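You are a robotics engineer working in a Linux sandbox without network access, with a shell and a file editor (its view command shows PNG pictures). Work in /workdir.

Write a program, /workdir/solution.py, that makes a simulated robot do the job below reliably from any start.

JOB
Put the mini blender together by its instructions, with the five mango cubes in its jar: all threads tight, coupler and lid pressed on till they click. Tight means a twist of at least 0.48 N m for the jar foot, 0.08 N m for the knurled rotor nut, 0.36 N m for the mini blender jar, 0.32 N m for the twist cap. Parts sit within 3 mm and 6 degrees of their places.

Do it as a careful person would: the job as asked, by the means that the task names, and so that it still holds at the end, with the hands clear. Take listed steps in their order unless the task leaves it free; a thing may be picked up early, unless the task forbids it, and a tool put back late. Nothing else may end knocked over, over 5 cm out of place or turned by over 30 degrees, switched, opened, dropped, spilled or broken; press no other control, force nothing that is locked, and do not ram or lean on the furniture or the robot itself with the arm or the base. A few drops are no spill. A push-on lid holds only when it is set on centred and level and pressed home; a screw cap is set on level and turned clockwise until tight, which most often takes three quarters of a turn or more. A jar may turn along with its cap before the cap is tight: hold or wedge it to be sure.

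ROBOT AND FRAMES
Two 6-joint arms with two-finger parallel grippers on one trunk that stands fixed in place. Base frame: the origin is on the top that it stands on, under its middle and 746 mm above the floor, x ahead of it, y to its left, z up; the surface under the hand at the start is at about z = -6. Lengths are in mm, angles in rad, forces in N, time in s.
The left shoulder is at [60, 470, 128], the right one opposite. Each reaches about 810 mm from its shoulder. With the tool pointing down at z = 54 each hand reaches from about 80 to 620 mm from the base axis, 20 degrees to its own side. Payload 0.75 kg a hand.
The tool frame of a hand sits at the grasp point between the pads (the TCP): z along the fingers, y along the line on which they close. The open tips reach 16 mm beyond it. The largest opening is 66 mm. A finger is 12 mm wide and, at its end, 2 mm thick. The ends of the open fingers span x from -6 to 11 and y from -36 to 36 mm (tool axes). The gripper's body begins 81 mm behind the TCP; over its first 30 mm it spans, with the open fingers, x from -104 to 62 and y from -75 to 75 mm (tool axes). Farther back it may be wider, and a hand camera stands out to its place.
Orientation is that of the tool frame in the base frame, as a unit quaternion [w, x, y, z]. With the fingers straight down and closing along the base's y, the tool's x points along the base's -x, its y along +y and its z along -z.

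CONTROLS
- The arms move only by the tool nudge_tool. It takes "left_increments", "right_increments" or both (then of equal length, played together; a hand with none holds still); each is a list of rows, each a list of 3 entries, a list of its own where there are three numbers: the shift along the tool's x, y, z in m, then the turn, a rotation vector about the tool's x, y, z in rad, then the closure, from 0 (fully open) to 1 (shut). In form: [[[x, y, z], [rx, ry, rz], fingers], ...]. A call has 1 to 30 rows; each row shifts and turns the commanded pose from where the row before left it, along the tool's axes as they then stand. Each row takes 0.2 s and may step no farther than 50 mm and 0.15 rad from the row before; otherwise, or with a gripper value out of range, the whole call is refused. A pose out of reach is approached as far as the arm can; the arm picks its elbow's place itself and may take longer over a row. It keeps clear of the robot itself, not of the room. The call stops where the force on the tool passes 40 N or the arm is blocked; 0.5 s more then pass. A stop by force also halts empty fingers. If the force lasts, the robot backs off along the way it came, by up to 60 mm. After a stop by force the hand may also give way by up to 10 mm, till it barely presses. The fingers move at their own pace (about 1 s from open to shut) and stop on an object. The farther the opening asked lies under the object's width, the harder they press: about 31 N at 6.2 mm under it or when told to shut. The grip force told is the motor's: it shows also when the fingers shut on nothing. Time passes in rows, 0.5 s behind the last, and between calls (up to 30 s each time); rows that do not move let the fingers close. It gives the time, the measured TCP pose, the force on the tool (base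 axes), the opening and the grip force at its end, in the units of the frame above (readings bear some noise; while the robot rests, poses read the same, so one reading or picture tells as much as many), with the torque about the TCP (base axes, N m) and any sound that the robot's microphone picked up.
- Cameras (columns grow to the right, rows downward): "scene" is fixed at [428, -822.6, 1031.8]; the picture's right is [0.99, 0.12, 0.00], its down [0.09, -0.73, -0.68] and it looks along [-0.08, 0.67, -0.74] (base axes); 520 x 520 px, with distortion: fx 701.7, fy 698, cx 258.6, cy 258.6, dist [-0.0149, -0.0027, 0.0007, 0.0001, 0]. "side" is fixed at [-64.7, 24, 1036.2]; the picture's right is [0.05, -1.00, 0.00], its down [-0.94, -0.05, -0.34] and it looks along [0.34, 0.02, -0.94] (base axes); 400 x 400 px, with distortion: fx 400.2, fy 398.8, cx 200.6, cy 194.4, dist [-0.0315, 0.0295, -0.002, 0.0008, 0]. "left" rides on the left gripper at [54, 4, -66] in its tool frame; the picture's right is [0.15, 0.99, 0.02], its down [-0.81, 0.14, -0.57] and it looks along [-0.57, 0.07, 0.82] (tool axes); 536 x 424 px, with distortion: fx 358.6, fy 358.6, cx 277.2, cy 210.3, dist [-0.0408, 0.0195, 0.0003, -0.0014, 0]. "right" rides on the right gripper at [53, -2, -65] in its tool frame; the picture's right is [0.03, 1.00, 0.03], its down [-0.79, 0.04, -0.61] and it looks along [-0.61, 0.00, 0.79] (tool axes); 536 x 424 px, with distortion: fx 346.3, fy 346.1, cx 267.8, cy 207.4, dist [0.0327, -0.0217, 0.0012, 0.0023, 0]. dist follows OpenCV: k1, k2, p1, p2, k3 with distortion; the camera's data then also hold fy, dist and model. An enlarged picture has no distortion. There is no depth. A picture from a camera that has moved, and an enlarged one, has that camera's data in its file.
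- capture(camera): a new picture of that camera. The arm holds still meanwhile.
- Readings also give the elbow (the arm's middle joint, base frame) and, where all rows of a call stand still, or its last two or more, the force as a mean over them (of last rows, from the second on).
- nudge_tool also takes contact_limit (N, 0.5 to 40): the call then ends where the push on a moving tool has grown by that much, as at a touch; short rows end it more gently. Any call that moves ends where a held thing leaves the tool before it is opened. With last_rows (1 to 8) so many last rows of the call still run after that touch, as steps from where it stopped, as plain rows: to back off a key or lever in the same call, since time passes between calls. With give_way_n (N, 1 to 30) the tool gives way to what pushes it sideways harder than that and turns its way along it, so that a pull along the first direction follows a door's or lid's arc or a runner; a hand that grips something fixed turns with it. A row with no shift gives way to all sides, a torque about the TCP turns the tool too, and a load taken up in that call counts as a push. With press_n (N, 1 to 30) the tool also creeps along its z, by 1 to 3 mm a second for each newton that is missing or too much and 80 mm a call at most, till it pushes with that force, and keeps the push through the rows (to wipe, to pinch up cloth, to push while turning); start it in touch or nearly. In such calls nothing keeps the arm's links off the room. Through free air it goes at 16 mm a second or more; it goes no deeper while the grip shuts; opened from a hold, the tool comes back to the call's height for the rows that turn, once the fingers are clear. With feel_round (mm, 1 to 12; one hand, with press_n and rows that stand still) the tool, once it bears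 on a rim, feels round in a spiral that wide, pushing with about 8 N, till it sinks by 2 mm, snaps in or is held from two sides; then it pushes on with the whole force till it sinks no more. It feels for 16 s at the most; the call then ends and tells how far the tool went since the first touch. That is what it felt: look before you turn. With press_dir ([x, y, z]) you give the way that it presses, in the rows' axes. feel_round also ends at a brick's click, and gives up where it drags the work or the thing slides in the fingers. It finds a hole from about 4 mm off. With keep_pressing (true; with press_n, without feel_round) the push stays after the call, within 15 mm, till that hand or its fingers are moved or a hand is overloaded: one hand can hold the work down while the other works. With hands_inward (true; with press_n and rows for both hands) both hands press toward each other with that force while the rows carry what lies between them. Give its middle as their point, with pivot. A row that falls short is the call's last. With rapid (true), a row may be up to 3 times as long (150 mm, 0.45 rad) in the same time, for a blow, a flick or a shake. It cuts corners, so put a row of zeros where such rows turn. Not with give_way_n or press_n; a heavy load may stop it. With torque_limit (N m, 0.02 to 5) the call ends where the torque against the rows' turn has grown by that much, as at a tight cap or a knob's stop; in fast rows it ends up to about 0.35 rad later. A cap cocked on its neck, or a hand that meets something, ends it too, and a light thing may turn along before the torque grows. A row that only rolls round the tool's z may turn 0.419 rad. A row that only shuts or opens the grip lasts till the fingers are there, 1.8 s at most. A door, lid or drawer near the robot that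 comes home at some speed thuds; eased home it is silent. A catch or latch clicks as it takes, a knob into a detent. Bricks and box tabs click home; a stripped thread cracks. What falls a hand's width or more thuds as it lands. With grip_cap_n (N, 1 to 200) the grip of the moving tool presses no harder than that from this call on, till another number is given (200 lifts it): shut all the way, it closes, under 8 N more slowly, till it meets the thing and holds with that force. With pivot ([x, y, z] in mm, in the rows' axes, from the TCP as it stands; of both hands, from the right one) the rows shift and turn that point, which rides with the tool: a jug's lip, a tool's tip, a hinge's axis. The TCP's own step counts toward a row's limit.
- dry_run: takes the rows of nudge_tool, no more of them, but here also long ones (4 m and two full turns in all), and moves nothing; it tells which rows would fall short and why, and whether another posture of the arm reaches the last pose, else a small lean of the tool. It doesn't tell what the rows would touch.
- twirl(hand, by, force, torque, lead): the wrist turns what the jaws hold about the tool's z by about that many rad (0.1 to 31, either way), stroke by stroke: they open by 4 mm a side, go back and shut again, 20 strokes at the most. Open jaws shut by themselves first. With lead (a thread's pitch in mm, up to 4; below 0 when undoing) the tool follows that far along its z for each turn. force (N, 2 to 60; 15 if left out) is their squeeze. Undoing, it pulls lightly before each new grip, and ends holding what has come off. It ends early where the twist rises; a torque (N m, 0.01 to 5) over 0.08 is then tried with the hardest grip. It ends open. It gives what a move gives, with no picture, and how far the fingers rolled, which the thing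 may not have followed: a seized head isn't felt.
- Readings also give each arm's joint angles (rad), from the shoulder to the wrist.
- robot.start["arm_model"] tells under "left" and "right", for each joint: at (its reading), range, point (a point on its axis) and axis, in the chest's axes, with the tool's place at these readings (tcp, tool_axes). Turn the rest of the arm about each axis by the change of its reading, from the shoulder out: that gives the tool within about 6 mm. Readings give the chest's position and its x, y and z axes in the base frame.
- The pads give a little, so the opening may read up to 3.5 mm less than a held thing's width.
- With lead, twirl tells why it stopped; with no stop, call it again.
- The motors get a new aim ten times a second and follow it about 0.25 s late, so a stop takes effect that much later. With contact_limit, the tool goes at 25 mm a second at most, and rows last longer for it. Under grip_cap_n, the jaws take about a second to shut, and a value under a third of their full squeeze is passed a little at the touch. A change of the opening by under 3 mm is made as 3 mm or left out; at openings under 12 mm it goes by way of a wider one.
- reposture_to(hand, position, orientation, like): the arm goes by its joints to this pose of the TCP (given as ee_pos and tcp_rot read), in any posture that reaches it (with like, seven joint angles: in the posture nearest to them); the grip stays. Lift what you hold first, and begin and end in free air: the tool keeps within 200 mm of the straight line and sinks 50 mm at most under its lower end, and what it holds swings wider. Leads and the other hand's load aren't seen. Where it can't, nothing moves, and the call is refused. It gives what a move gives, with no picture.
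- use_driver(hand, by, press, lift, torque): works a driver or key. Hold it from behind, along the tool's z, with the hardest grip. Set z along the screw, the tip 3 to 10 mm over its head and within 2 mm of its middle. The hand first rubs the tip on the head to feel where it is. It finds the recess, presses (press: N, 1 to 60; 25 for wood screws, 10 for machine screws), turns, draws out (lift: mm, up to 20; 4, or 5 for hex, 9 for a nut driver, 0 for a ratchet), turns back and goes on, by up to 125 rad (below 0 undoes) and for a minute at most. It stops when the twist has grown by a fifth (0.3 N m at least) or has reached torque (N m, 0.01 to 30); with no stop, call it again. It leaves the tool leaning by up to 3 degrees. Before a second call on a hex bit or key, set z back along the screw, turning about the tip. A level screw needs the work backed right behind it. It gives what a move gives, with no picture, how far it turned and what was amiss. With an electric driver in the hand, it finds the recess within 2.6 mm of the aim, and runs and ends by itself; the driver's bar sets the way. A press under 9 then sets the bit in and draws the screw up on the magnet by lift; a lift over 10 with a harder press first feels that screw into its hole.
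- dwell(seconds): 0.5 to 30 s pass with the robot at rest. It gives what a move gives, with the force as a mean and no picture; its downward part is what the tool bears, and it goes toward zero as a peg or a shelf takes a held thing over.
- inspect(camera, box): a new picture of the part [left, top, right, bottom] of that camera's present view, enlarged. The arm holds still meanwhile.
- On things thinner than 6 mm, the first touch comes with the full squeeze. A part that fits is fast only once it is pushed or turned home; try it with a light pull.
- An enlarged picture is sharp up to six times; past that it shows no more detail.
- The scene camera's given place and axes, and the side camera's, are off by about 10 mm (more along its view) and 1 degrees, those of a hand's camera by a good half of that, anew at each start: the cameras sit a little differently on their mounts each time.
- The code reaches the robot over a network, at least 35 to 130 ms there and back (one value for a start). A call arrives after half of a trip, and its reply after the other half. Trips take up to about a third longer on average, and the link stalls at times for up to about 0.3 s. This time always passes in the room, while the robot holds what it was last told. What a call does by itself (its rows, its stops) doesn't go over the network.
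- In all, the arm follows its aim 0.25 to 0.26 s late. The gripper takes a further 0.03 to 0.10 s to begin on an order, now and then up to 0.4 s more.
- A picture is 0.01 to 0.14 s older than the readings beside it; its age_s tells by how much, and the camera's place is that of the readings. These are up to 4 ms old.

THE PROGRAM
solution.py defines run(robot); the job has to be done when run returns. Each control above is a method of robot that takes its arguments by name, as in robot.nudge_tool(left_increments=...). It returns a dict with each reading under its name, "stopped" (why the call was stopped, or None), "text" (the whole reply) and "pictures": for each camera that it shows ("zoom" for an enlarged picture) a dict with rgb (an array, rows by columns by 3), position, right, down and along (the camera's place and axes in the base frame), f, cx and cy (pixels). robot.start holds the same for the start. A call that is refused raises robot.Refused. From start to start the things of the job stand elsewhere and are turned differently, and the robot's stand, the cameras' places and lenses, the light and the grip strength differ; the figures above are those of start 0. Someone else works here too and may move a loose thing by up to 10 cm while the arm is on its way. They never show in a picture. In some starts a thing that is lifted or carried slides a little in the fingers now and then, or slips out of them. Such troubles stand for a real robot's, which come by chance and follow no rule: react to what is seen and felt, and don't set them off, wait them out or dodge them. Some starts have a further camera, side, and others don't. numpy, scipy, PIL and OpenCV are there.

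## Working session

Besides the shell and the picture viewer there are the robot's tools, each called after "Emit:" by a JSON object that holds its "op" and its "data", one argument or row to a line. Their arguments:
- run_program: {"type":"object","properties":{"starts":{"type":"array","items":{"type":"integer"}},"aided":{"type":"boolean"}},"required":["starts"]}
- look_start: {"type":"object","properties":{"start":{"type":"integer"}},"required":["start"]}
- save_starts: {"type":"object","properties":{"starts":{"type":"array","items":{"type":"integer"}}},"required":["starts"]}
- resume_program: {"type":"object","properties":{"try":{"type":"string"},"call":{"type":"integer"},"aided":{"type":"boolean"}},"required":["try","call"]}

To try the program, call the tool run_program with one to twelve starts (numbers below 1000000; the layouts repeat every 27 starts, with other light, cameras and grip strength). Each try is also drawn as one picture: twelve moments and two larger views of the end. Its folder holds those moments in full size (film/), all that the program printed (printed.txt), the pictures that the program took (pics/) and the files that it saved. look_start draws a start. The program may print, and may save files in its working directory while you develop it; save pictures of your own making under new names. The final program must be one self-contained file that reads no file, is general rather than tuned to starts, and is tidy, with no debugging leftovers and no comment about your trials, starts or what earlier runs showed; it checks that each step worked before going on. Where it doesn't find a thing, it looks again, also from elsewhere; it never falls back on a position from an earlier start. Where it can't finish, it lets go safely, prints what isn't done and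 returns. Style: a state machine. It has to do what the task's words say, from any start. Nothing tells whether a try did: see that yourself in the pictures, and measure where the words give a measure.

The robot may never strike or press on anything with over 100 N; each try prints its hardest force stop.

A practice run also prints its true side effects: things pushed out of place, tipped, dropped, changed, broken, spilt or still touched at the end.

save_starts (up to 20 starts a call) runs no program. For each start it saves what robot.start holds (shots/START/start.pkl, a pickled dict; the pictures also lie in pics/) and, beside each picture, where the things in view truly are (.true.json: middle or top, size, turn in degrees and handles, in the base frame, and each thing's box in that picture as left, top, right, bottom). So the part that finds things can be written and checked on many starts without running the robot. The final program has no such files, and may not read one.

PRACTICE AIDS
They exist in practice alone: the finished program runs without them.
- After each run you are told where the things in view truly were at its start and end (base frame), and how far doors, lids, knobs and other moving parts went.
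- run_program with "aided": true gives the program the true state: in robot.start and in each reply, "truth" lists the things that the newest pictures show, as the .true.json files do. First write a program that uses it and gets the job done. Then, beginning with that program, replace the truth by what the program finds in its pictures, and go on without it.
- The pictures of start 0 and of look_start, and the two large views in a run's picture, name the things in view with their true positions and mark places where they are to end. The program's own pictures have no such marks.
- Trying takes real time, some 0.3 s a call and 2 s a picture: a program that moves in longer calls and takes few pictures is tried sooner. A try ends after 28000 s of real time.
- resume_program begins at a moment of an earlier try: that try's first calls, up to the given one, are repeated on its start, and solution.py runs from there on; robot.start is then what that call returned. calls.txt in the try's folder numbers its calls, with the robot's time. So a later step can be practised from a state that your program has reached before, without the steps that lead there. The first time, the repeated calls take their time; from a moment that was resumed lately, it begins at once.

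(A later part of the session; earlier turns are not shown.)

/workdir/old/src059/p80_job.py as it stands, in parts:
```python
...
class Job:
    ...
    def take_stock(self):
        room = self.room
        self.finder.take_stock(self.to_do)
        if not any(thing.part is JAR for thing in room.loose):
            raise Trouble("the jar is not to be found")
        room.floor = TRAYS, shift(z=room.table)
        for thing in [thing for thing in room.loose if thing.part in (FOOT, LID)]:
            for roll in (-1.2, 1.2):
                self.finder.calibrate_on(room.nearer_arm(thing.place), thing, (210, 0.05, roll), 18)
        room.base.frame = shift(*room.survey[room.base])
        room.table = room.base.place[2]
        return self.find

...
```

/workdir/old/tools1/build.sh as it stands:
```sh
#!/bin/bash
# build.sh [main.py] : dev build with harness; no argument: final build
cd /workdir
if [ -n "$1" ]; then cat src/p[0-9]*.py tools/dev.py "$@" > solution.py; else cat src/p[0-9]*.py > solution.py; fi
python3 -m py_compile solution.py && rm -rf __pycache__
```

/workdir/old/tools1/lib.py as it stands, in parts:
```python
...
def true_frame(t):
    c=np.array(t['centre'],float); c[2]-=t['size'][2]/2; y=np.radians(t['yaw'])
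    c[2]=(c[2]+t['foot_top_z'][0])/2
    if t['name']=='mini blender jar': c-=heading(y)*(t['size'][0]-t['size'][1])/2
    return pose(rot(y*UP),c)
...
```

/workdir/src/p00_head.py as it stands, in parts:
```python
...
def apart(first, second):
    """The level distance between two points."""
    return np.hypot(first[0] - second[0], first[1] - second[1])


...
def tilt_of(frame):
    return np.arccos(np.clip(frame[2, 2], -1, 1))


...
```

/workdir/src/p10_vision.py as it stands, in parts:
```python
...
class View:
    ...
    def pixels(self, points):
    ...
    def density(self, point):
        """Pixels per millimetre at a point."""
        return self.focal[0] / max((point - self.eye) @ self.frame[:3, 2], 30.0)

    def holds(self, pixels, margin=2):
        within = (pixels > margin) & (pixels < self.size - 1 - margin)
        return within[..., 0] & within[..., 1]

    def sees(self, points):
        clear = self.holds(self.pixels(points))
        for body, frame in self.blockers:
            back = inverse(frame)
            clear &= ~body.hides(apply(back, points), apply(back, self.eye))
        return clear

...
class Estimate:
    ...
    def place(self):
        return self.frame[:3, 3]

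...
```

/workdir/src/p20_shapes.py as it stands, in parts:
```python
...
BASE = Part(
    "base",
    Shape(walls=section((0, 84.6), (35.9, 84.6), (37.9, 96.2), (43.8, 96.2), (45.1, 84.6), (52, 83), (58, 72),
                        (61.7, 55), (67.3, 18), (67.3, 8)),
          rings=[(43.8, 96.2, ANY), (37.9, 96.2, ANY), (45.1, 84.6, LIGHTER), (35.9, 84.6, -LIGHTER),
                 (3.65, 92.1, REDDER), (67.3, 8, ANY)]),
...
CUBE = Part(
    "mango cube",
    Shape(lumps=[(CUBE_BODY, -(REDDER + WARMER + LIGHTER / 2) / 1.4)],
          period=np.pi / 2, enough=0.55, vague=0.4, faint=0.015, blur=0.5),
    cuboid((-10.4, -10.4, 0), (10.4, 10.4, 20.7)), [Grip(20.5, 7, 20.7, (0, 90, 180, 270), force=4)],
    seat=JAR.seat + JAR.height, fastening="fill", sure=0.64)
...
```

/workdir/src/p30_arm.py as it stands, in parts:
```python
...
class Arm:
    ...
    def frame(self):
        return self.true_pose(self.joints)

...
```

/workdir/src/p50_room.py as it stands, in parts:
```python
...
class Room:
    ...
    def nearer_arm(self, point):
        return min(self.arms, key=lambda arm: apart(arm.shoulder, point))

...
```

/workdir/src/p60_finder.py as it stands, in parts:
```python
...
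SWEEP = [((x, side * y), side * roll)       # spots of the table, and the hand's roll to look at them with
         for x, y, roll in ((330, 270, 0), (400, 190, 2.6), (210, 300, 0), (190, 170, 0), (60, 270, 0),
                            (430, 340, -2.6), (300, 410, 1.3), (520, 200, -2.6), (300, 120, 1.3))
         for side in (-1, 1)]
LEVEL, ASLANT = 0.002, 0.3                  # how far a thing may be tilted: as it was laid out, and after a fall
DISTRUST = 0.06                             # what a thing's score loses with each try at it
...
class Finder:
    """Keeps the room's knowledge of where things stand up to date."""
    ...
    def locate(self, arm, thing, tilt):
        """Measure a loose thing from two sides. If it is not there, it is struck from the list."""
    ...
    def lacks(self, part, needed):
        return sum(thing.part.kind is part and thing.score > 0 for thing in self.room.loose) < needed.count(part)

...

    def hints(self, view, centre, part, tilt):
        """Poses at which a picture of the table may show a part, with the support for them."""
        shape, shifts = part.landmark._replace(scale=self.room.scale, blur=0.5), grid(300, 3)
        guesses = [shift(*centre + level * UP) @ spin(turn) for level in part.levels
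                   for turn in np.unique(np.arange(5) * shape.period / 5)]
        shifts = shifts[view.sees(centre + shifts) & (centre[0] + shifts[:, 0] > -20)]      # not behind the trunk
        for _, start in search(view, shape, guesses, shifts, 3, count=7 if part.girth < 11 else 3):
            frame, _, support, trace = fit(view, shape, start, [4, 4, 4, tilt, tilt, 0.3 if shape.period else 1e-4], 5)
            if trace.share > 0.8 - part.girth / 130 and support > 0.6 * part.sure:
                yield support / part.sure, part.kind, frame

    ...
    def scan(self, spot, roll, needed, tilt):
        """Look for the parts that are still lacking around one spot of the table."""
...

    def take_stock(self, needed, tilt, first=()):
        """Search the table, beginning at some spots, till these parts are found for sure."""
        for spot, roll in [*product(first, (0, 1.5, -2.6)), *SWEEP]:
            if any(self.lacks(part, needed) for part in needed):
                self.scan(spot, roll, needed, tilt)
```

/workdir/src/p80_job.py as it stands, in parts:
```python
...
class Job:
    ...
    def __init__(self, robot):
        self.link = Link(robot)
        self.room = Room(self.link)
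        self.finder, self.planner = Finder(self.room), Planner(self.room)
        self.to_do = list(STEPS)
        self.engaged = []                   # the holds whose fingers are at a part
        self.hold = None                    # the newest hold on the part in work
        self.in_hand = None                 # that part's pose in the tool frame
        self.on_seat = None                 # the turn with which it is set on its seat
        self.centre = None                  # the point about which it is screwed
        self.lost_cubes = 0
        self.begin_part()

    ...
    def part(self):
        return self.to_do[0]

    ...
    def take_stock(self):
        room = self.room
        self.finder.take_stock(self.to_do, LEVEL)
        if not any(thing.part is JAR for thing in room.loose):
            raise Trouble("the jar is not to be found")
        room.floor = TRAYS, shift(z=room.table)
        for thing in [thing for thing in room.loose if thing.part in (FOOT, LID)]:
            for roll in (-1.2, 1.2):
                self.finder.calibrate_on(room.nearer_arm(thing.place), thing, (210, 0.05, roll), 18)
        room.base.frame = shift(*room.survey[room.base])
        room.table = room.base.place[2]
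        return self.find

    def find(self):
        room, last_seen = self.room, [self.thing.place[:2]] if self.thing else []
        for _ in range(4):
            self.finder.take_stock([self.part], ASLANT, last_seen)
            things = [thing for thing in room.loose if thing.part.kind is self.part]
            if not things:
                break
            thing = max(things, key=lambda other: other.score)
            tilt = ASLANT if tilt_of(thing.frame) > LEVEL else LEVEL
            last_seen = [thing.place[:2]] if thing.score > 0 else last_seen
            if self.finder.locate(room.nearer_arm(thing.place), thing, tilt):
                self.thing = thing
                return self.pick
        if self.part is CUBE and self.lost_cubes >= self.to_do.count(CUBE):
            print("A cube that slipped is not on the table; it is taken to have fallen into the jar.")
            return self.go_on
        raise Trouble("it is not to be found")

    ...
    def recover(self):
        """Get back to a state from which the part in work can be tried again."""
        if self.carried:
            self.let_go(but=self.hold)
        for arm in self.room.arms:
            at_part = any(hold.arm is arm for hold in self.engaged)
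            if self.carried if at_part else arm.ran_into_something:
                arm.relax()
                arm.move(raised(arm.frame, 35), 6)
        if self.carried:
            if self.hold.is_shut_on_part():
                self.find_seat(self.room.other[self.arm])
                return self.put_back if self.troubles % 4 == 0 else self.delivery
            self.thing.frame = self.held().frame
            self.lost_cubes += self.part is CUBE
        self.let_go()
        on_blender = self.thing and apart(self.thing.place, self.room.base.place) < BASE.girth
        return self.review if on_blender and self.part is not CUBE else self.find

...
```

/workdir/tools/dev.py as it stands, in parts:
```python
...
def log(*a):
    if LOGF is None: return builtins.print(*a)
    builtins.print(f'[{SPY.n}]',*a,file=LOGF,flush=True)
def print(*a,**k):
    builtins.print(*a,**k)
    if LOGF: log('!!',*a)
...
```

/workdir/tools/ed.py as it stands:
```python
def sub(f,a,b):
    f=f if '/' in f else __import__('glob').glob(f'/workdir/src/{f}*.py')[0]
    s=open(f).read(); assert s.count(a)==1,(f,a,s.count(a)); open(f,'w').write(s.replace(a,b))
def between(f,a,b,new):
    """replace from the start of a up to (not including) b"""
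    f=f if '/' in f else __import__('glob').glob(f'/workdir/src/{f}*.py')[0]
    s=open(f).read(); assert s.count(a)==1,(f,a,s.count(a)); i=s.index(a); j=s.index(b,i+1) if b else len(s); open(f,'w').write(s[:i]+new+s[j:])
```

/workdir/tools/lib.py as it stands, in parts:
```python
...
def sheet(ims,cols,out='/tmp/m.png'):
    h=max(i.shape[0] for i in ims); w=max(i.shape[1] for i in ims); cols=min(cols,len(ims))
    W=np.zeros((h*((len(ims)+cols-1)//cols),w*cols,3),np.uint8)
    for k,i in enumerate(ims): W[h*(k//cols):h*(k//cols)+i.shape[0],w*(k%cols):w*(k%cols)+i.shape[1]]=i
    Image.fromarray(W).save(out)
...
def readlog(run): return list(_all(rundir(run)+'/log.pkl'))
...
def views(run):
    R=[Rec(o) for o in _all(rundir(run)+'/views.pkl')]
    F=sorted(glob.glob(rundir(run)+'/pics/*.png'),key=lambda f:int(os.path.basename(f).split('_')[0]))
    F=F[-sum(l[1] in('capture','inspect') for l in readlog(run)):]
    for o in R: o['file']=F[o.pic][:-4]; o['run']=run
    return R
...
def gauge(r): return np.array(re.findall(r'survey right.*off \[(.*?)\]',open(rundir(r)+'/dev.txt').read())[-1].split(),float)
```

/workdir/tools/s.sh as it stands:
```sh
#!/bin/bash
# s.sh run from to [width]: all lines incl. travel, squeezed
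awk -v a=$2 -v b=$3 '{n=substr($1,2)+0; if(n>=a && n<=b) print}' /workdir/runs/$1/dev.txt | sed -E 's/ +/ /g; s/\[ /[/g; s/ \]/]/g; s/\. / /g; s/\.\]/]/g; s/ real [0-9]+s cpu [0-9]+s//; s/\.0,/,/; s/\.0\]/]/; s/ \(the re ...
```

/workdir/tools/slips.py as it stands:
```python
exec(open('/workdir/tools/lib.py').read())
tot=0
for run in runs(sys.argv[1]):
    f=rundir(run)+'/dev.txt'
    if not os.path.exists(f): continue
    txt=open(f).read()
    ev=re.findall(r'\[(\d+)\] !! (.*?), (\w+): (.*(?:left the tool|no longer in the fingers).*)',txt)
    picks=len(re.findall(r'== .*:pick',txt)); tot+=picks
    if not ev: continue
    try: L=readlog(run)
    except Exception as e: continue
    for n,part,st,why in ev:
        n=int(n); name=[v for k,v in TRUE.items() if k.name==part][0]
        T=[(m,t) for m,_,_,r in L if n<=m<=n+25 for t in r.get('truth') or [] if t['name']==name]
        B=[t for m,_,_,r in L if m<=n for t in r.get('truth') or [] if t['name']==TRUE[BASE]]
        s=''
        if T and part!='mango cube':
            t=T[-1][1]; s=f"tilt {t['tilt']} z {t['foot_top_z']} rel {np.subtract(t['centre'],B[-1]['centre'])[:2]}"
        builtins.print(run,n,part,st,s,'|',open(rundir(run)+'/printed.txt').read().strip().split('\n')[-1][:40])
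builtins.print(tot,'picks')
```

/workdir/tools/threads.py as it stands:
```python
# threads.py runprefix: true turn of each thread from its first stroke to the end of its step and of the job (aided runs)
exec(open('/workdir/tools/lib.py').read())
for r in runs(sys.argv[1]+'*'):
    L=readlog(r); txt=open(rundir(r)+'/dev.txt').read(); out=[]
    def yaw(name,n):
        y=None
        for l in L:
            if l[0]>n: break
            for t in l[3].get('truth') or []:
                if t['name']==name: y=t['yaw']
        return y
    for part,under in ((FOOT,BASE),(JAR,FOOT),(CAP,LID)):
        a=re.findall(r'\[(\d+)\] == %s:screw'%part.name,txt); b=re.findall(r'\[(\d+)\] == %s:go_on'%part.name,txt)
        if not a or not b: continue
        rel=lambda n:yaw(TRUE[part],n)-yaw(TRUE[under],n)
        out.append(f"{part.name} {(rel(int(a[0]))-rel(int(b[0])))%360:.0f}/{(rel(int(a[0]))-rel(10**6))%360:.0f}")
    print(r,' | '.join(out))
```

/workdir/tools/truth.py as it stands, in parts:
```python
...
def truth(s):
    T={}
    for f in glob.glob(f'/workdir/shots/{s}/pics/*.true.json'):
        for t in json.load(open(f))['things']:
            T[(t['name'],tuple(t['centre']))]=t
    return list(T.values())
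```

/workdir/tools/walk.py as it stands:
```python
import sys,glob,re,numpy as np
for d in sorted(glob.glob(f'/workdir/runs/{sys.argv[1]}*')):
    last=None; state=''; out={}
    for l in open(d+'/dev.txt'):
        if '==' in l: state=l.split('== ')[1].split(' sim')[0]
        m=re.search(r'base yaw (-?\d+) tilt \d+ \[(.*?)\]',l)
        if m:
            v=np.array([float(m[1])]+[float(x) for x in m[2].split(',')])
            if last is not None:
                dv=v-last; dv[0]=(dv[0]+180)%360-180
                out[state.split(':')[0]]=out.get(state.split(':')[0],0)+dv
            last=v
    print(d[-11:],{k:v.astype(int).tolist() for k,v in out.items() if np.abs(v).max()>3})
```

View /tmp/m.png

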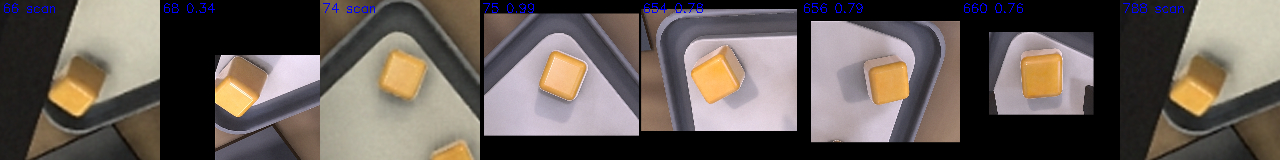

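```bash
cd /workdir; python3 - <<'E'
exec(open('/workdir/tools/ed.py').read())
between('p60','    def take_stock(self',None,'''    def take_stock(self, needed):
        """Search the table till these parts are found for sure."""
        for spot, roll in SWEEP:
            if any(self.lacks(part, needed) for part in needed):
                self.scan(spot, roll, needed, LEVEL)

    def likeliest(self, part, least=0.0):
        things = [thing for thing in self.room.loose if thing.part.kind is part and thing.score > least]
        return sorted(things, key=lambda thing: -thing.score)

    def candidates(self, part, last_seen):
        """Things that may be a part: those known for sure, those that a search turns up, and last a few unsure ones."""
        known = self.likeliest(part)
        yield from known
        for spot, roll in [*product([thing.place[:2] for thing in known or last_seen], (0, 1.5, -2.6)), *SWEEP]:
            self.scan(spot, roll, [part], ASLANT)
            yield from self.likeliest(part)
        yield from self.likeliest(part, -1)[:3]


''')
between('p80','    def find(self):','        if self.part is CUBE and self.lost_cubes','''    def find(self):
        for thing in self.finder.candidates(self.part, [self.thing] if self.thing else []):
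            tilt = ASLANT if tilt_of(thing.frame) > LEVEL else LEVEL
            if self.finder.locate(self.room.nearer_arm(thing.place), thing, tilt):
                self.thing = thing
                return self.pick
''')
sub('p80','self.finder.take_stock(self.to_do, LEVEL)','self.finder.take_stock(self.to_do)')
sub('p80','"A cube that slipped is not on the table; it is taken to have fallen into the jar."','"A cube that slipped over the jar is nowhere on the table; it is taken to have fallen in."')
sub('p80','self.lost_cubes += self.part is CUBE\n','self.lost_cubes += self.part is CUBE and apart(self.thing.place, self.room.base.place) < BASE.girth\n')
sub('p80','        self.lost_cubes = 0\n','        self.lost_cubes = 0                 # those that slipped over the jar\n')
sub('p60','''        #D log('hint\'''','''        thing.score -= 2 * DISTRUST * (part.girth < 15 and self.may_be_print(thing.place))
        #D log('hint\'''')
sub('p60','''    def hints(self''','''    def may_be_print(self, place):
        """Whether something seen at a place may be a picture on the leaflet, which stands behind the base."""
        behind, beside, _ = place - self.room.base.place
        return behind > 100 and abs(beside) < 300

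    def hints(self''')
E
grep -e 'plan jar' -e 'jar, ' -e 'take jar ' runs/065_start134/dev.txt | head -6 | cut -c1-150; cat > /tmp/a.py <<'E'
exec(open('/workdir/tools/lib.py').read())
r='065_start134'; V=views(r); P=np.array([410,-182,40.])+gauge(r)
for n,name,k,x in readlog(r):
    if x['stopped'] and 'left the tool' in x['stopped']: N=n; print(n,x['right_ee_pos'],[(a,b) for a,b in x.items() if 'sound' in a or 'heard' in a])
print(V[-1].truth['mini blender jar'])
ims=[]
for o in V:
    if o.n<N or o.kind!='scan': continue
    v=o.view
    px=v.pixels(P[None])[0]
    if v.sees(P[None])[0] and v.holds(px[None],10)[0] and (P-v.eye)@v.frame[:3,2]>50:
        d=v.density(P); R=115*d; k=165/R
        M=np.array([[k,0,165-px[0]*k],[0,k,165-px[1]*k]])
        im=cv2.warpAffine(v.rgb,M,(330,330),flags=cv2.INTER_CUBIC); cv2.putText(im,f'{o.n} ',(2,12),0,.42,(0,0,255)); ims.append(im)
    if len(ims)==8: break
sheet(ims,4)
E
python3 /tmp/a.py; python3 tools/slips.py '0[56]*' | tail -30 | cut -c1-160
```

```text
[127] plan jar foot left lean 0.0 merit 0.38
[132] take jar foot at [433.6 283.4   3.5] off [0.6 3.4 4.8] 0.86
[166] take jar foot at [328.2  59.7  83.2] off [2.2 1.7 3.9] 0.87
[443] plan jar right lean -0.5 merit -0.48
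[447] take jar at [ 407.7 -161.2    1.2] off [5.4 3.4 2.2] 0.59
[454] !! jar, place: stopped in row 5 (right hand): the held thing left the tool; the commanded pose is now the measured one
454 [401.7, -129.9, 248.2] []
{'name': 'mini blender jar', 'centre': [410.0, -182.0, 32.0], 'size': [124.0, 87.0, 128.0], 'yaw': -1.0, 'tilt': 89, 'foot_top_z': [-36.0, 101.0], 'handles': [[460.0, -203.0, 7.0]]}
059_start96 140 jar foot place tilt 0 z [-3.0, 48.0] rel [  9. 263.] | The blender is together.
059_start96 803 mango cube fill  | The blender is together.
060_start1 93 coupler place tilt 90 z [77.0, 105.0] rel [-7. 18.] | Not done: jar foot, rotor, rotor nut, se
060_start1 327 jar foot place tilt 0 z [90.0, 140.0] rel [ 3. 27.] | Not done: jar foot, rotor, rotor nut, se
060_start12 115 coupler place tilt 0 z [113.0, 129.0] rel [0. 0.] | Not done: jar foot, rotor, rotor nut, se
060_start12 193 jar foot place tilt 165 z [-18.0, 58.0] rel [-85.  78.] | Not done: jar foot, rotor, rotor nut, se
060_start2 95 coupler place tilt 180 z [3.0, 18.0] rel [-81. 240.] | Not done: rotor nut, sealing ring, jar, 
060_start2 427 jar foot place tilt 0 z [113.0, 162.0] rel [-2.  1.] | Not done: rotor nut, sealing ring, jar, 
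060_start2 528 rotor place tilt 1 z [149.0, 165.0] rel [2. 2.] | Not done: rotor nut, sealing ring, jar, 
060_start2 602 rotor nut place tilt 179 z [3.0, 19.0] rel [-131. -223.] | Not done: rotor nut, sealing ring, jar, 
060_start3 104 coupler place tilt 0 z [-1.0, 14.0] rel [ 10. 131.] | Not done: coupler, jar foot, rotor, roto
060_start4 100 coupler place tilt 1 z [108.0, 124.0] rel [1. 1.] | Not done: rotor nut, sealing ring, jar, 
060_start4 185 jar foot place tilt 23 z [17.0, 103.0] rel [ -2. 113.] | Not done: rotor nut, sealing ring, jar, 
060_start4 283 rotor place tilt 177 z [-3.0, 14.0] rel [-35. 110.] | Not done: rotor nut, sealing ring, jar, 
060_start4 644 rotor nut place tilt 180 z [-2.0, 14.0] rel [ -48. -150.] | Not done: rotor nut, sealing ring, jar, 
060_start5 125 coupler place tilt 180 z [-2.0, 14.0] rel [-106.  204.] | Not done: jar, mango cube, mango cube, m
060_start5 212 jar foot place tilt 0 z [82.0, 134.0] rel [0. 0.] | Not done: jar, mango cube, mango cube, m
060_start5 289 rotor place tilt 0 z [149.0, 165.0] rel [1. 3.] | Not done: jar, mango cube, mango cube, m
060_start5 359 rotor nut place tilt 0 z [158.0, 174.0] rel [-1.  2.] | Not done: jar, mango cube, mango cube, m
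060_start5 419 sealing ring place tilt 13 z [-3.0, 19.0] rel [ 51. 170.] | Not done: jar, mango cube, mango cube, m
060_start5 485 jar place tilt 89 z [-782.0, -639.0] rel [-1546.   291.] | Not done: jar, mango cube, mango cube, m
060_start6 108 coupler place tilt 0 z [100.0, 115.0] rel [-1.  1.] | Not done: jar foot, rotor, rotor nut, se
060_start6 192 jar foot place tilt 163 z [-18.0, 53.0] rel [169. 197.] | Not done: jar foot, rotor, rotor nut, se
060_start7 99 coupler place tilt 90 z [75.0, 102.0] rel [ 0. 22.] | Not done: jar foot, rotor, rotor nut, se
060_start7 268 jar foot place tilt 1 z [23.0, 75.0] rel [ 38. 320.] | Not done: jar foot, rotor, rotor nut, se
062_start5 368 jar foot pick tilt 1 z [115.0, 168.0] rel [0. 1.] | The blender is together.
065_start134 454 jar place tilt 89 z [-36.0, 101.0] rel [  84. -240.] | Not done: jar, mango cube, mango cube, m
065_start139 666 mango cube pick  | The blender is together.
065_start144 828 lid place tilt 0 z [3.0, 33.0] rel [ -53. -186.] | The blender is together.
1280 picks
```

View /tmp/m.png

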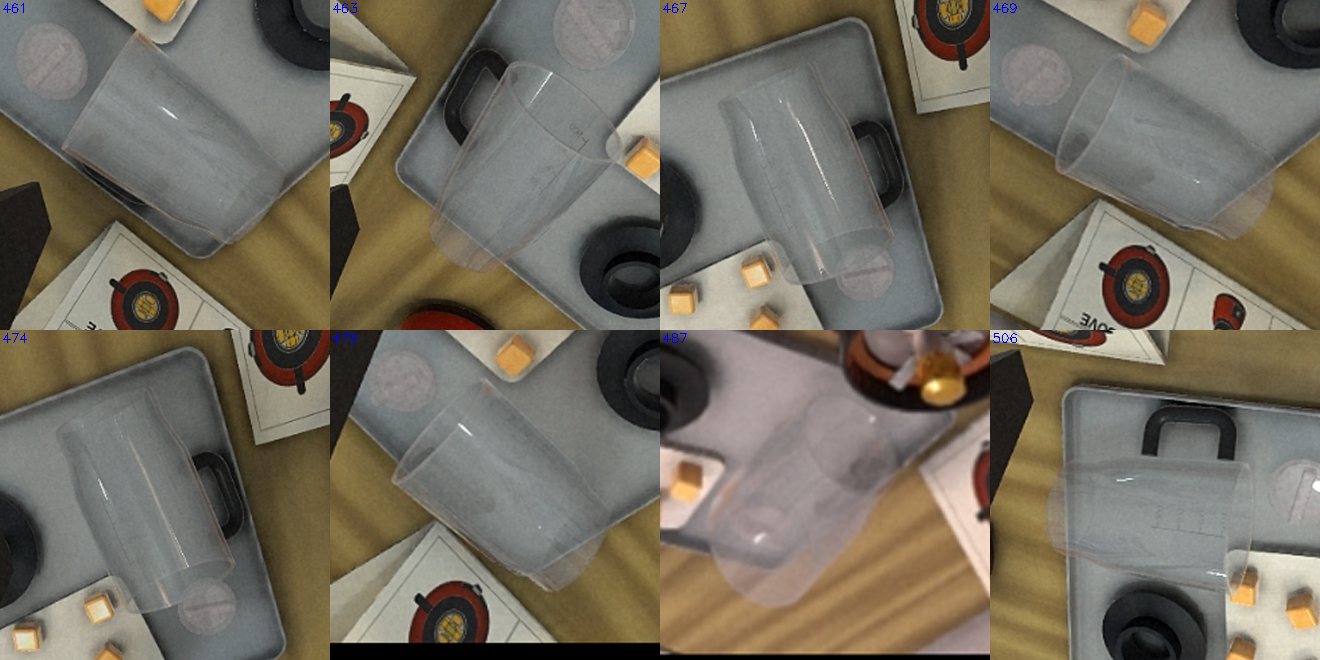

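```bash
cd /workdir; python3 tools/slips.py '0[456]*' | grep -v '^060' | cut -c1-110; tools/s.sh 065_start135 1 2000 190 | grep -B7 -A2 -e 'jar, place' -e 'fingers missed' | grep -v -e travel -e face
```

```text
052_start1 699 lid pick tilt 2 z [252.0, 287.0] rel [-1.  1.] | The blender is together.
052_start5 186 jar foot pick tilt 0 z [-2.0, 50.0] rel [ 76. 227.] | The blender is together.
052_start5 210 jar foot place tilt 1 z [117.0, 170.0] rel [-1.  1.] | The blender is together.
052_start8 823 lid pick tilt 0 z [260.0, 291.0] rel [-1. -4.] | The blender is together.
053_start20 689 mango cube fill  | The blender is together.
053_start61 667 mango cube fill  | The blender is together.
059_start100 654 sealing ring place tilt 11 z [-3.0, 20.0] rel [ 68. 120.] | Not done: sealing ring, jar, mang
059_start96 140 jar foot place tilt 0 z [-3.0, 48.0] rel [  9. 263.] | The blender is together.
059_start96 803 mango cube fill  | The blender is together.
062_start5 368 jar foot pick tilt 1 z [115.0, 168.0] rel [0. 1.] | The blender is together.
065_start134 454 jar place tilt 89 z [-36.0, 101.0] rel [  84. -240.] | Not done: jar, mango cube, mango cube,
065_start139 666 mango cube pick  | The blender is together.
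065_start144 828 lid place tilt 0 z [3.0, 33.0] rel [ -53. -186.] | The blender is together.
1354 picks
[641] unseen right stack 0.0
[643] measure jar rel [4.5 -1.9 41.5] tilt [-1.4 -0.4] | moved [3.2 1.3 2.8] own [-4.1 -1.2 0.7](0.62) -- other [3 -5 -2.4](0.42) [0.7 -0.6 -0.3](0.72) TRUE [2.4 7.3 33.4] yaw 17 tilt 8 base
[656] unseen right stack 0.0
[658] measure jar rel [-7.9 6.9 16.3] tilt [-0.2 -1.8] | moved [0 2.9 0.7] own [4.9 -3.4 0.6](0.48) -- other [-4.2 -3.5 -2.9](0.36) [-4.3 -1.1 -1](0.69) TRUE [0.5 12 10.9] yaw 3 tilt 8 base 
[660] slid? [[0.42, 0.44], [0.63, 0.82], [0.43, 0.7]] [array([9.7 , 4.87, 9.04, -0.19, 0.15, 0.22]), array([5.97, 2.38, 4.4 , -0.12, 0.01, 0.09])]
[662] unseen right stack 0.0
[664] measure jar rel [4.2 21.5 15.6] tilt [-3.7 -7.3] | moved [0.1 -0 0.1] own [0.4 -0.3 -0.6](0.83) -- other [-0.1 0.1 -0.1](0.63) [-0.3 0.2 0.1](0.68) TRUE [0.5 12 10.9] yaw 3 tilt 8 base
[664] !! jar, place: the arm does not reach its seat this way
[664] == jar:recover sim 1264s
--
[1043] measure twist cap rel [-0.1 0 -0.2] tilt [-0.1 -0] | moved [-0.3 0.4 -0.5] own [-0.1 -0 -0](0.78) [0.3 0.1 -0.4](0.76) other [0.3 1.6 1.8](0.83) [-0.1 0.8 1](0.76) TRUE [0 0 -0.8] yaw
[1043] plan turn twist cap left lean -0.5 grip 39.5 merit -0.7264012244017012
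[1046] take twist cap at [428.9 68.1 258.1] off [10.9 -0.9 1.1] 0.89
[1052] gripped 50.1 40.9 [-0.3 0.2 2.4] [-0.4 0 2.6]
[1052] !! twist cap, regrip: the fingers missed it
[1052] == twist cap:recover sim 2037s
[1055] == twist cap:review sim 2042s
```

```bash
cd /workdir
python3 tools/walk.py 064 | cut -c1-200; python3 tools/walk.py 065 | cut -c1-200; python3 tools/threads.py 064 | cut -c1-150;  python3 tools/threads.py 065 | cut -c1-150
```

```text
64_start110 {'rotor nut': [-2, -5, -1]}
64_start111 {}
64_start113 {'jar': [-8, -7, 0]}
64_start115 {'jar': [-4, 2, -3]}
64_start118 {}
64_start120 {}
64_start121 {}
64_start122 {}
64_start124 {}
64_start126 {'jar': [-13, -5, 3]}
64_start128 {'jar foot': [-1, -3, 4]}
64_start130 {}
65_start130 {}
65_start131 {'jar': [-31, -22, 1]}
65_start133 {}
65_start134 {}
65_start135 {}
65_start136 {'jar foot': [-5, 1, 6]}
65_start139 {'jar': [-3, -4, 0]}
65_start141 {'jar': [-4, -1, 1]}
65_start143 {'jar foot': [-11, -10, -1]}
65_start144 {'jar': [-5, 3, -3]}
65_start146 {'jar': [-18, -18, -3]}
65_start150 {}
064_start110 jar foot 90/90 | jar 274/274 | twist cap 73/73
064_start111 jar foot 94/94 | jar 274/274 | twist cap 72/72
064_start113 jar foot 91/91 | jar 276/275 | twist cap 71/71
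064_start115 jar foot 93/93 | jar 275/275 | twist cap 72/72
064_start118 jar foot 90/89 | jar 276/277 | twist cap 73/73
064_start120 jar foot 92/92 | jar 274/274 | twist cap 72/72
064_start121 jar foot 91/90 | jar 274/274 | twist cap 71/71
064_start122 jar foot 89/90 | jar 274/275 | twist cap 71/71
064_start124 jar foot 91/92 | jar 275/275 | twist cap 72/72
064_start126 jar foot 91/91 | jar 274/274 | twist cap 72/72
064_start128 jar foot 91/91 | jar 274/274 | twist cap 71/71
064_start130 jar foot 90/90 | jar 275/275
065_start130 jar foot 90/90 | jar 275/276 | twist cap 72/72
065_start131 jar foot 91/91 | jar 277/278 | twist cap 72/72
065_start133 jar foot 91/90 | jar 290/290 | twist cap 73/73
065_start134 jar foot 92/92
065_start135 jar foot 90/90 | jar 279/278 | twist cap 72/72
065_start136 jar foot 91/91 | jar 274/274 | twist cap 71/71
065_start139 jar foot 91/91 | jar 281/281 | twist cap 73/73
065_start141 jar foot 92/91 | jar 274/275 | twist cap 72/72
065_start143 jar foot 89/89 | jar 275/275 | twist cap 72/72
065_start144 jar foot 90/90 | jar 274/274 | twist cap 73/73
065_start146 jar foot 91/90 | jar 275/275 | twist cap 73/73
065_start150 jar foot 90/91 | jar 273/273 | twist cap 72/72
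```

```bash
cd /workdir; ls; wc -l src/p*.py; cat tools/build.sh; awk 'length>120 && !/#D /' src/p*.py
```

```text
exp
old
pics
runs
shots
solution.py
src
start0
tools
   112 src/p00_head.py
   368 src/p10_vision.py
   284 src/p20_shapes.py
   238 src/p30_arm.py
   146 src/p40_survey.py
   131 src/p50_room.py
   174 src/p60_finder.py
   194 src/p70_plans.py
   491 src/p80_job.py
  2138 total
#!/bin/bash
# build.sh final | build.sh ["python lines appended to the dev build"]
cd /workdir
if [ "$1" = final ]; then cat src/p[0-9]*.py | grep -v '^ *#D ' > solution.py
else (cat src/p[0-9]*.py | sed 's/^\( *\)#D /\1/'; cat tools/dev.py; printf '%s\n' "$@") > solution.py; fi
python3 -m py_compile solution.py && rm -rf __pycache__
```

```bash
cd /workdir; cat src/p60_finder.py
```

```text
# ---------------------------------------------------------------- finding the parts

SWEEP = [((x, side * y), side * roll)       # spots of the table, and the hand's roll to look at them with
         for x, y, roll in ((330, 270, 0), (400, 190, 2.6), (210, 300, 0), (190, 170, 0), (60, 270, 0),
                            (430, 340, -2.6), (300, 410, 1.3), (520, 200, -2.6), (300, 120, 1.3))
         for side in (-1, 1)]
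LEVEL, ASLANT = 0.002, 0.3                  # how far a thing may be tilted: as it was laid out, and after a fall
DISTRUST = 0.06                             # what a thing's score loses with each try at it


def red_patch(view):
    """The middle of the largest red patch in a picture, if there is one."""
    colours = cv2.GaussianBlur(view.colours, (0, 0), 3)
    redness = np.log(colours[..., 0] / colours[..., 1])
    red = (redness > max(0.55 * redness.max(), 0.35)).astype(np.uint8)
    _, _, stats, middles = cv2.connectedComponentsWithStats(red)
    areas = stats[1:, cv2.CC_STAT_AREA]
    return middles[1 + areas.argmax()] if areas.max(initial=0) > 1500 else None


class Finder:
    """Keeps the room's knowledge of where things stand up to date."""

    def __init__(self, room):
        self.room = room
        self.tried = []                     # the parts that were to be taken, with their places

    def find_mounts(self):
        room = self.room
        for arm, camera in room.cameras.items():
            for roll in (0, 1, -1, 2, -2):
                room.park(arm, roll)
                doubt = camera.find_mount()
                if doubt is not None:
                    room.survey.unknown(camera, np.zeros(6), doubt)
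                    break
            else:
                raise Trouble(f"the {arm.name} camera does not make out its fingers")

    def find_base(self, arm):
        """Look for the base by its colour, and then for the top of what is built."""
        room = self.room
        middle = room.base.place if room.base else np.array([350.0, 0, 0])
        for aside in ((0, 0, 0), (-70, 0, 0), (0, 120, 0), (0, -120, 0)):
            camera = room.face(arm, middle + aside + 90 * UP, 380, 0.1)
            view = camera.look()
            pixel = red_patch(view)
            if pixel is None:
                continue
            guess = shift(*view.on_level(pixel, room.table + 35)[:2], room.table)
            room.built = room.built or [BASE]
            found = camera.look_for(room.stack_shape(BASE), guess, 60, 0.1)
            if found.support:
                top = apply(found.frame, room.stack_shape(BASE).points.mean(0) * UP)
                room.base = Thing(BASE, shift(*top[:2], found.place[2]))
                return
        raise Trouble("the base is not to be seen")

    def sight(self, arm, thing, stance, radius, tilt):
        """Look at a thing from a stance: a distance, a lean and a roll."""
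        camera = self.room.face(arm, thing.place + 0.8 * thing.part.height * UP, *stance)
        shape = thing.part.shape.sized(self.room.scale)
        found = camera.look_for(shape, thing.frame, radius, tilt, any_turn=True)
        return camera.look_for(shape, found.frame, 6, tilt) if found.support and radius > 20 else found

    def calibrate_on(self, arm, thing, stance, radius):
        """Add a sighting of an upright, round thing to the survey; False if it is not where it was."""
        room = self.room
        found = self.sight(arm, thing, stance, radius, 0.2)
        if found.support < 0.62 or not room.survey.add(thing, room.cameras[arm], found):
            #D log('survey: no', arm.name, thing.part.name, found.support)
            return False
        thing.frame = shift(*room.survey[thing])
        #D log('survey', arm.name, thing.part.name, round(found.support, 2), off(thing.part, thing.frame), round(room.scale, 4), np.degrees(arm.errors[:6]), arm.errors[6:])
        return True

    def survey_base(self, arm):
        """Calibrate an arm by looking at the base from several stances."""
        count = 0
        for stance in 2 * [(230, 0.4, 0), (200, 0.45, 2.5), (180, 0.35, 1), (190, 0.55, -1.3), (180, 0.35, -2.5)]:
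            if self.calibrate_on(arm, self.room.base, stance, 45 if count < 3 else 18):
                count += 1
            else:
                self.find_base(arm)
            if count == 5:
                return
        raise Trouble(f"the {arm.name} arm could not be calibrated")

    def locate(self, arm, thing, tilt):
        """Measure a loose thing from two sides. If it is not there, it is struck from the list."""
        known, count = Estimate(thing.frame, [30, 30, 8, tilt, tilt, 1]), 0
        self.tried.append((thing.part, thing.place))
        thing.score -= DISTRUST
        for roll in (-1, 1, 0):
            found = self.sight(arm, thing, (150 + 2 * thing.part.girth, 0.05, roll), 14, max(tilt, 0.02))
            #D if found.support and not known.agrees(found): log('locate: disagrees', found.place - known.place, round(found.support, 2))
            if found.support and known.agrees(found):
                known, count = known.refined(found), count + 1
                thing.frame = at_rest(known.frame)
            if count == 2:
                #D log('located', thing.part.name, off(thing.part, thing.frame))
                return True
        self.room.loose = [other for other in self.room.loose if other is not thing]
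        return False

    def lacks(self, part, needed):
        return sum(thing.part.kind is part and thing.score > 0 for thing in self.room.loose) < needed.count(part)

    def rivals(self, part, place):
        """The known things that leave a part no room at a place."""
        return [thing for thing in self.room.loose + [self.room.base]
                if apart(place, thing.place) < 0.65 * (part.girth + thing.part.girth)]

    def may_be_print(self, place):
        """Whether something seen at a place may be a picture on the leaflet, which stands behind the base."""
        behind, beside, _ = place - self.room.base.place
        return behind > 100 and abs(beside) < 300

    def hints(self, view, centre, part, tilt):
        """Poses at which a picture of the table may show a part, with the support for them."""
        shape, shifts = part.landmark._replace(scale=self.room.scale, blur=0.5), grid(300, 3)
        guesses = [shift(*centre + level * UP) @ spin(turn) for level in part.levels
                   for turn in np.unique(np.arange(5) * shape.period / 5)]
        shifts = shifts[view.sees(centre + shifts) & (centre[0] + shifts[:, 0] > -20)]      # not behind the trunk
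        for _, start in search(view, shape, guesses, shifts, 3, count=7 if part.girth < 11 else 3):
            frame, _, support, trace = fit(view, shape, start, [4, 4, 4, tilt, tilt, 0.3 if shape.period else 1e-4], 5)
            if trace.share > 0.8 - part.girth / 130 and support > 0.6 * part.sure:
                yield support / part.sure, part.kind, frame

    def examine(self, camera, part, frame, tilt):
        """Look closer at a hint, and list the part there unless another one is likelier."""
        room = self.room
        found = camera.look_for(part.shape.sized(room.scale), frame, 8, max(tilt, 0.01), any_turn=True)
        frame = at_rest(Estimate(frame, [9, 9, 4, tilt, tilt, 1]).refined(found).frame)
        thing, rivals = Thing(part, frame, found.support - part.sure), self.rivals(part, frame[:3, 3])
        thing.score -= DISTRUST * sum(other is part and apart(place, thing.place) < 10 for other, place in self.tried)
        thing.score -= 2 * DISTRUST * (part.girth < 15 and self.may_be_print(thing.place))
        #D log('hint', part.name, part is not part.kind and 'OVER' or '', round(found.support, 2), off(part, frame))
        if thing.score > max([-0.1] + [rival.score for rival in rivals]):
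            room.loose = [other for other in room.loose if other not in rivals] + [thing]

    def scan(self, spot, roll, needed, tilt):
        """Look for the parts that are still lacking around one spot of the table."""
        room, centre = self.room, np.r_[spot, self.room.table]
        camera = room.face(room.nearer_arm(centre), centre + 30 * UP, 330, 0.15 * abs(roll), roll)
        view = camera.look(behind=[(room.stack_shape(BASE), room.base.frame)])
        lies = {part: part.lies if tilt == ASLANT else [part] for part in needed if self.lacks(part, needed)}
        hints = [hint for part in lies for lie in lies[part] for hint in self.hints(view, centre, lie, max(tilt, 0.01))]
        #D scanned(view, centre, hints)
        for _, part, frame in sorted(hints, key=lambda hint: -hint[0]):
            if self.lacks(part, needed) and not any(rival.score > 0 for rival in self.rivals(part, frame[:3, 3])):
                for lie in lies[part]:
                    self.examine(camera, lie, frame, tilt)

    def take_stock(self, needed):
        """Search the table till these parts are found for sure."""
        for spot, roll in SWEEP:
            if any(self.lacks(part, needed) for part in needed):
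                self.scan(spot, roll, needed, LEVEL)

    def likeliest(self, part, least=0.0):
        things = [thing for thing in self.room.loose if thing.part.kind is part and thing.score > least]
        return sorted(things, key=lambda thing: -thing.score)

    def candidates(self, part, last_seen):
        """Things that may be a part: those known for sure, those that a search turns up, and last a few unsure ones."""
        known = self.likeliest(part)
        yield from known
        for spot, roll in [*product([thing.place[:2] for thing in known or last_seen], (0, 1.5, -2.6)), *SWEEP]:
            self.scan(spot, roll, [part], ASLANT)
            yield from self.likeliest(part)
        yield from self.likeliest(part, -1)[:3]
```

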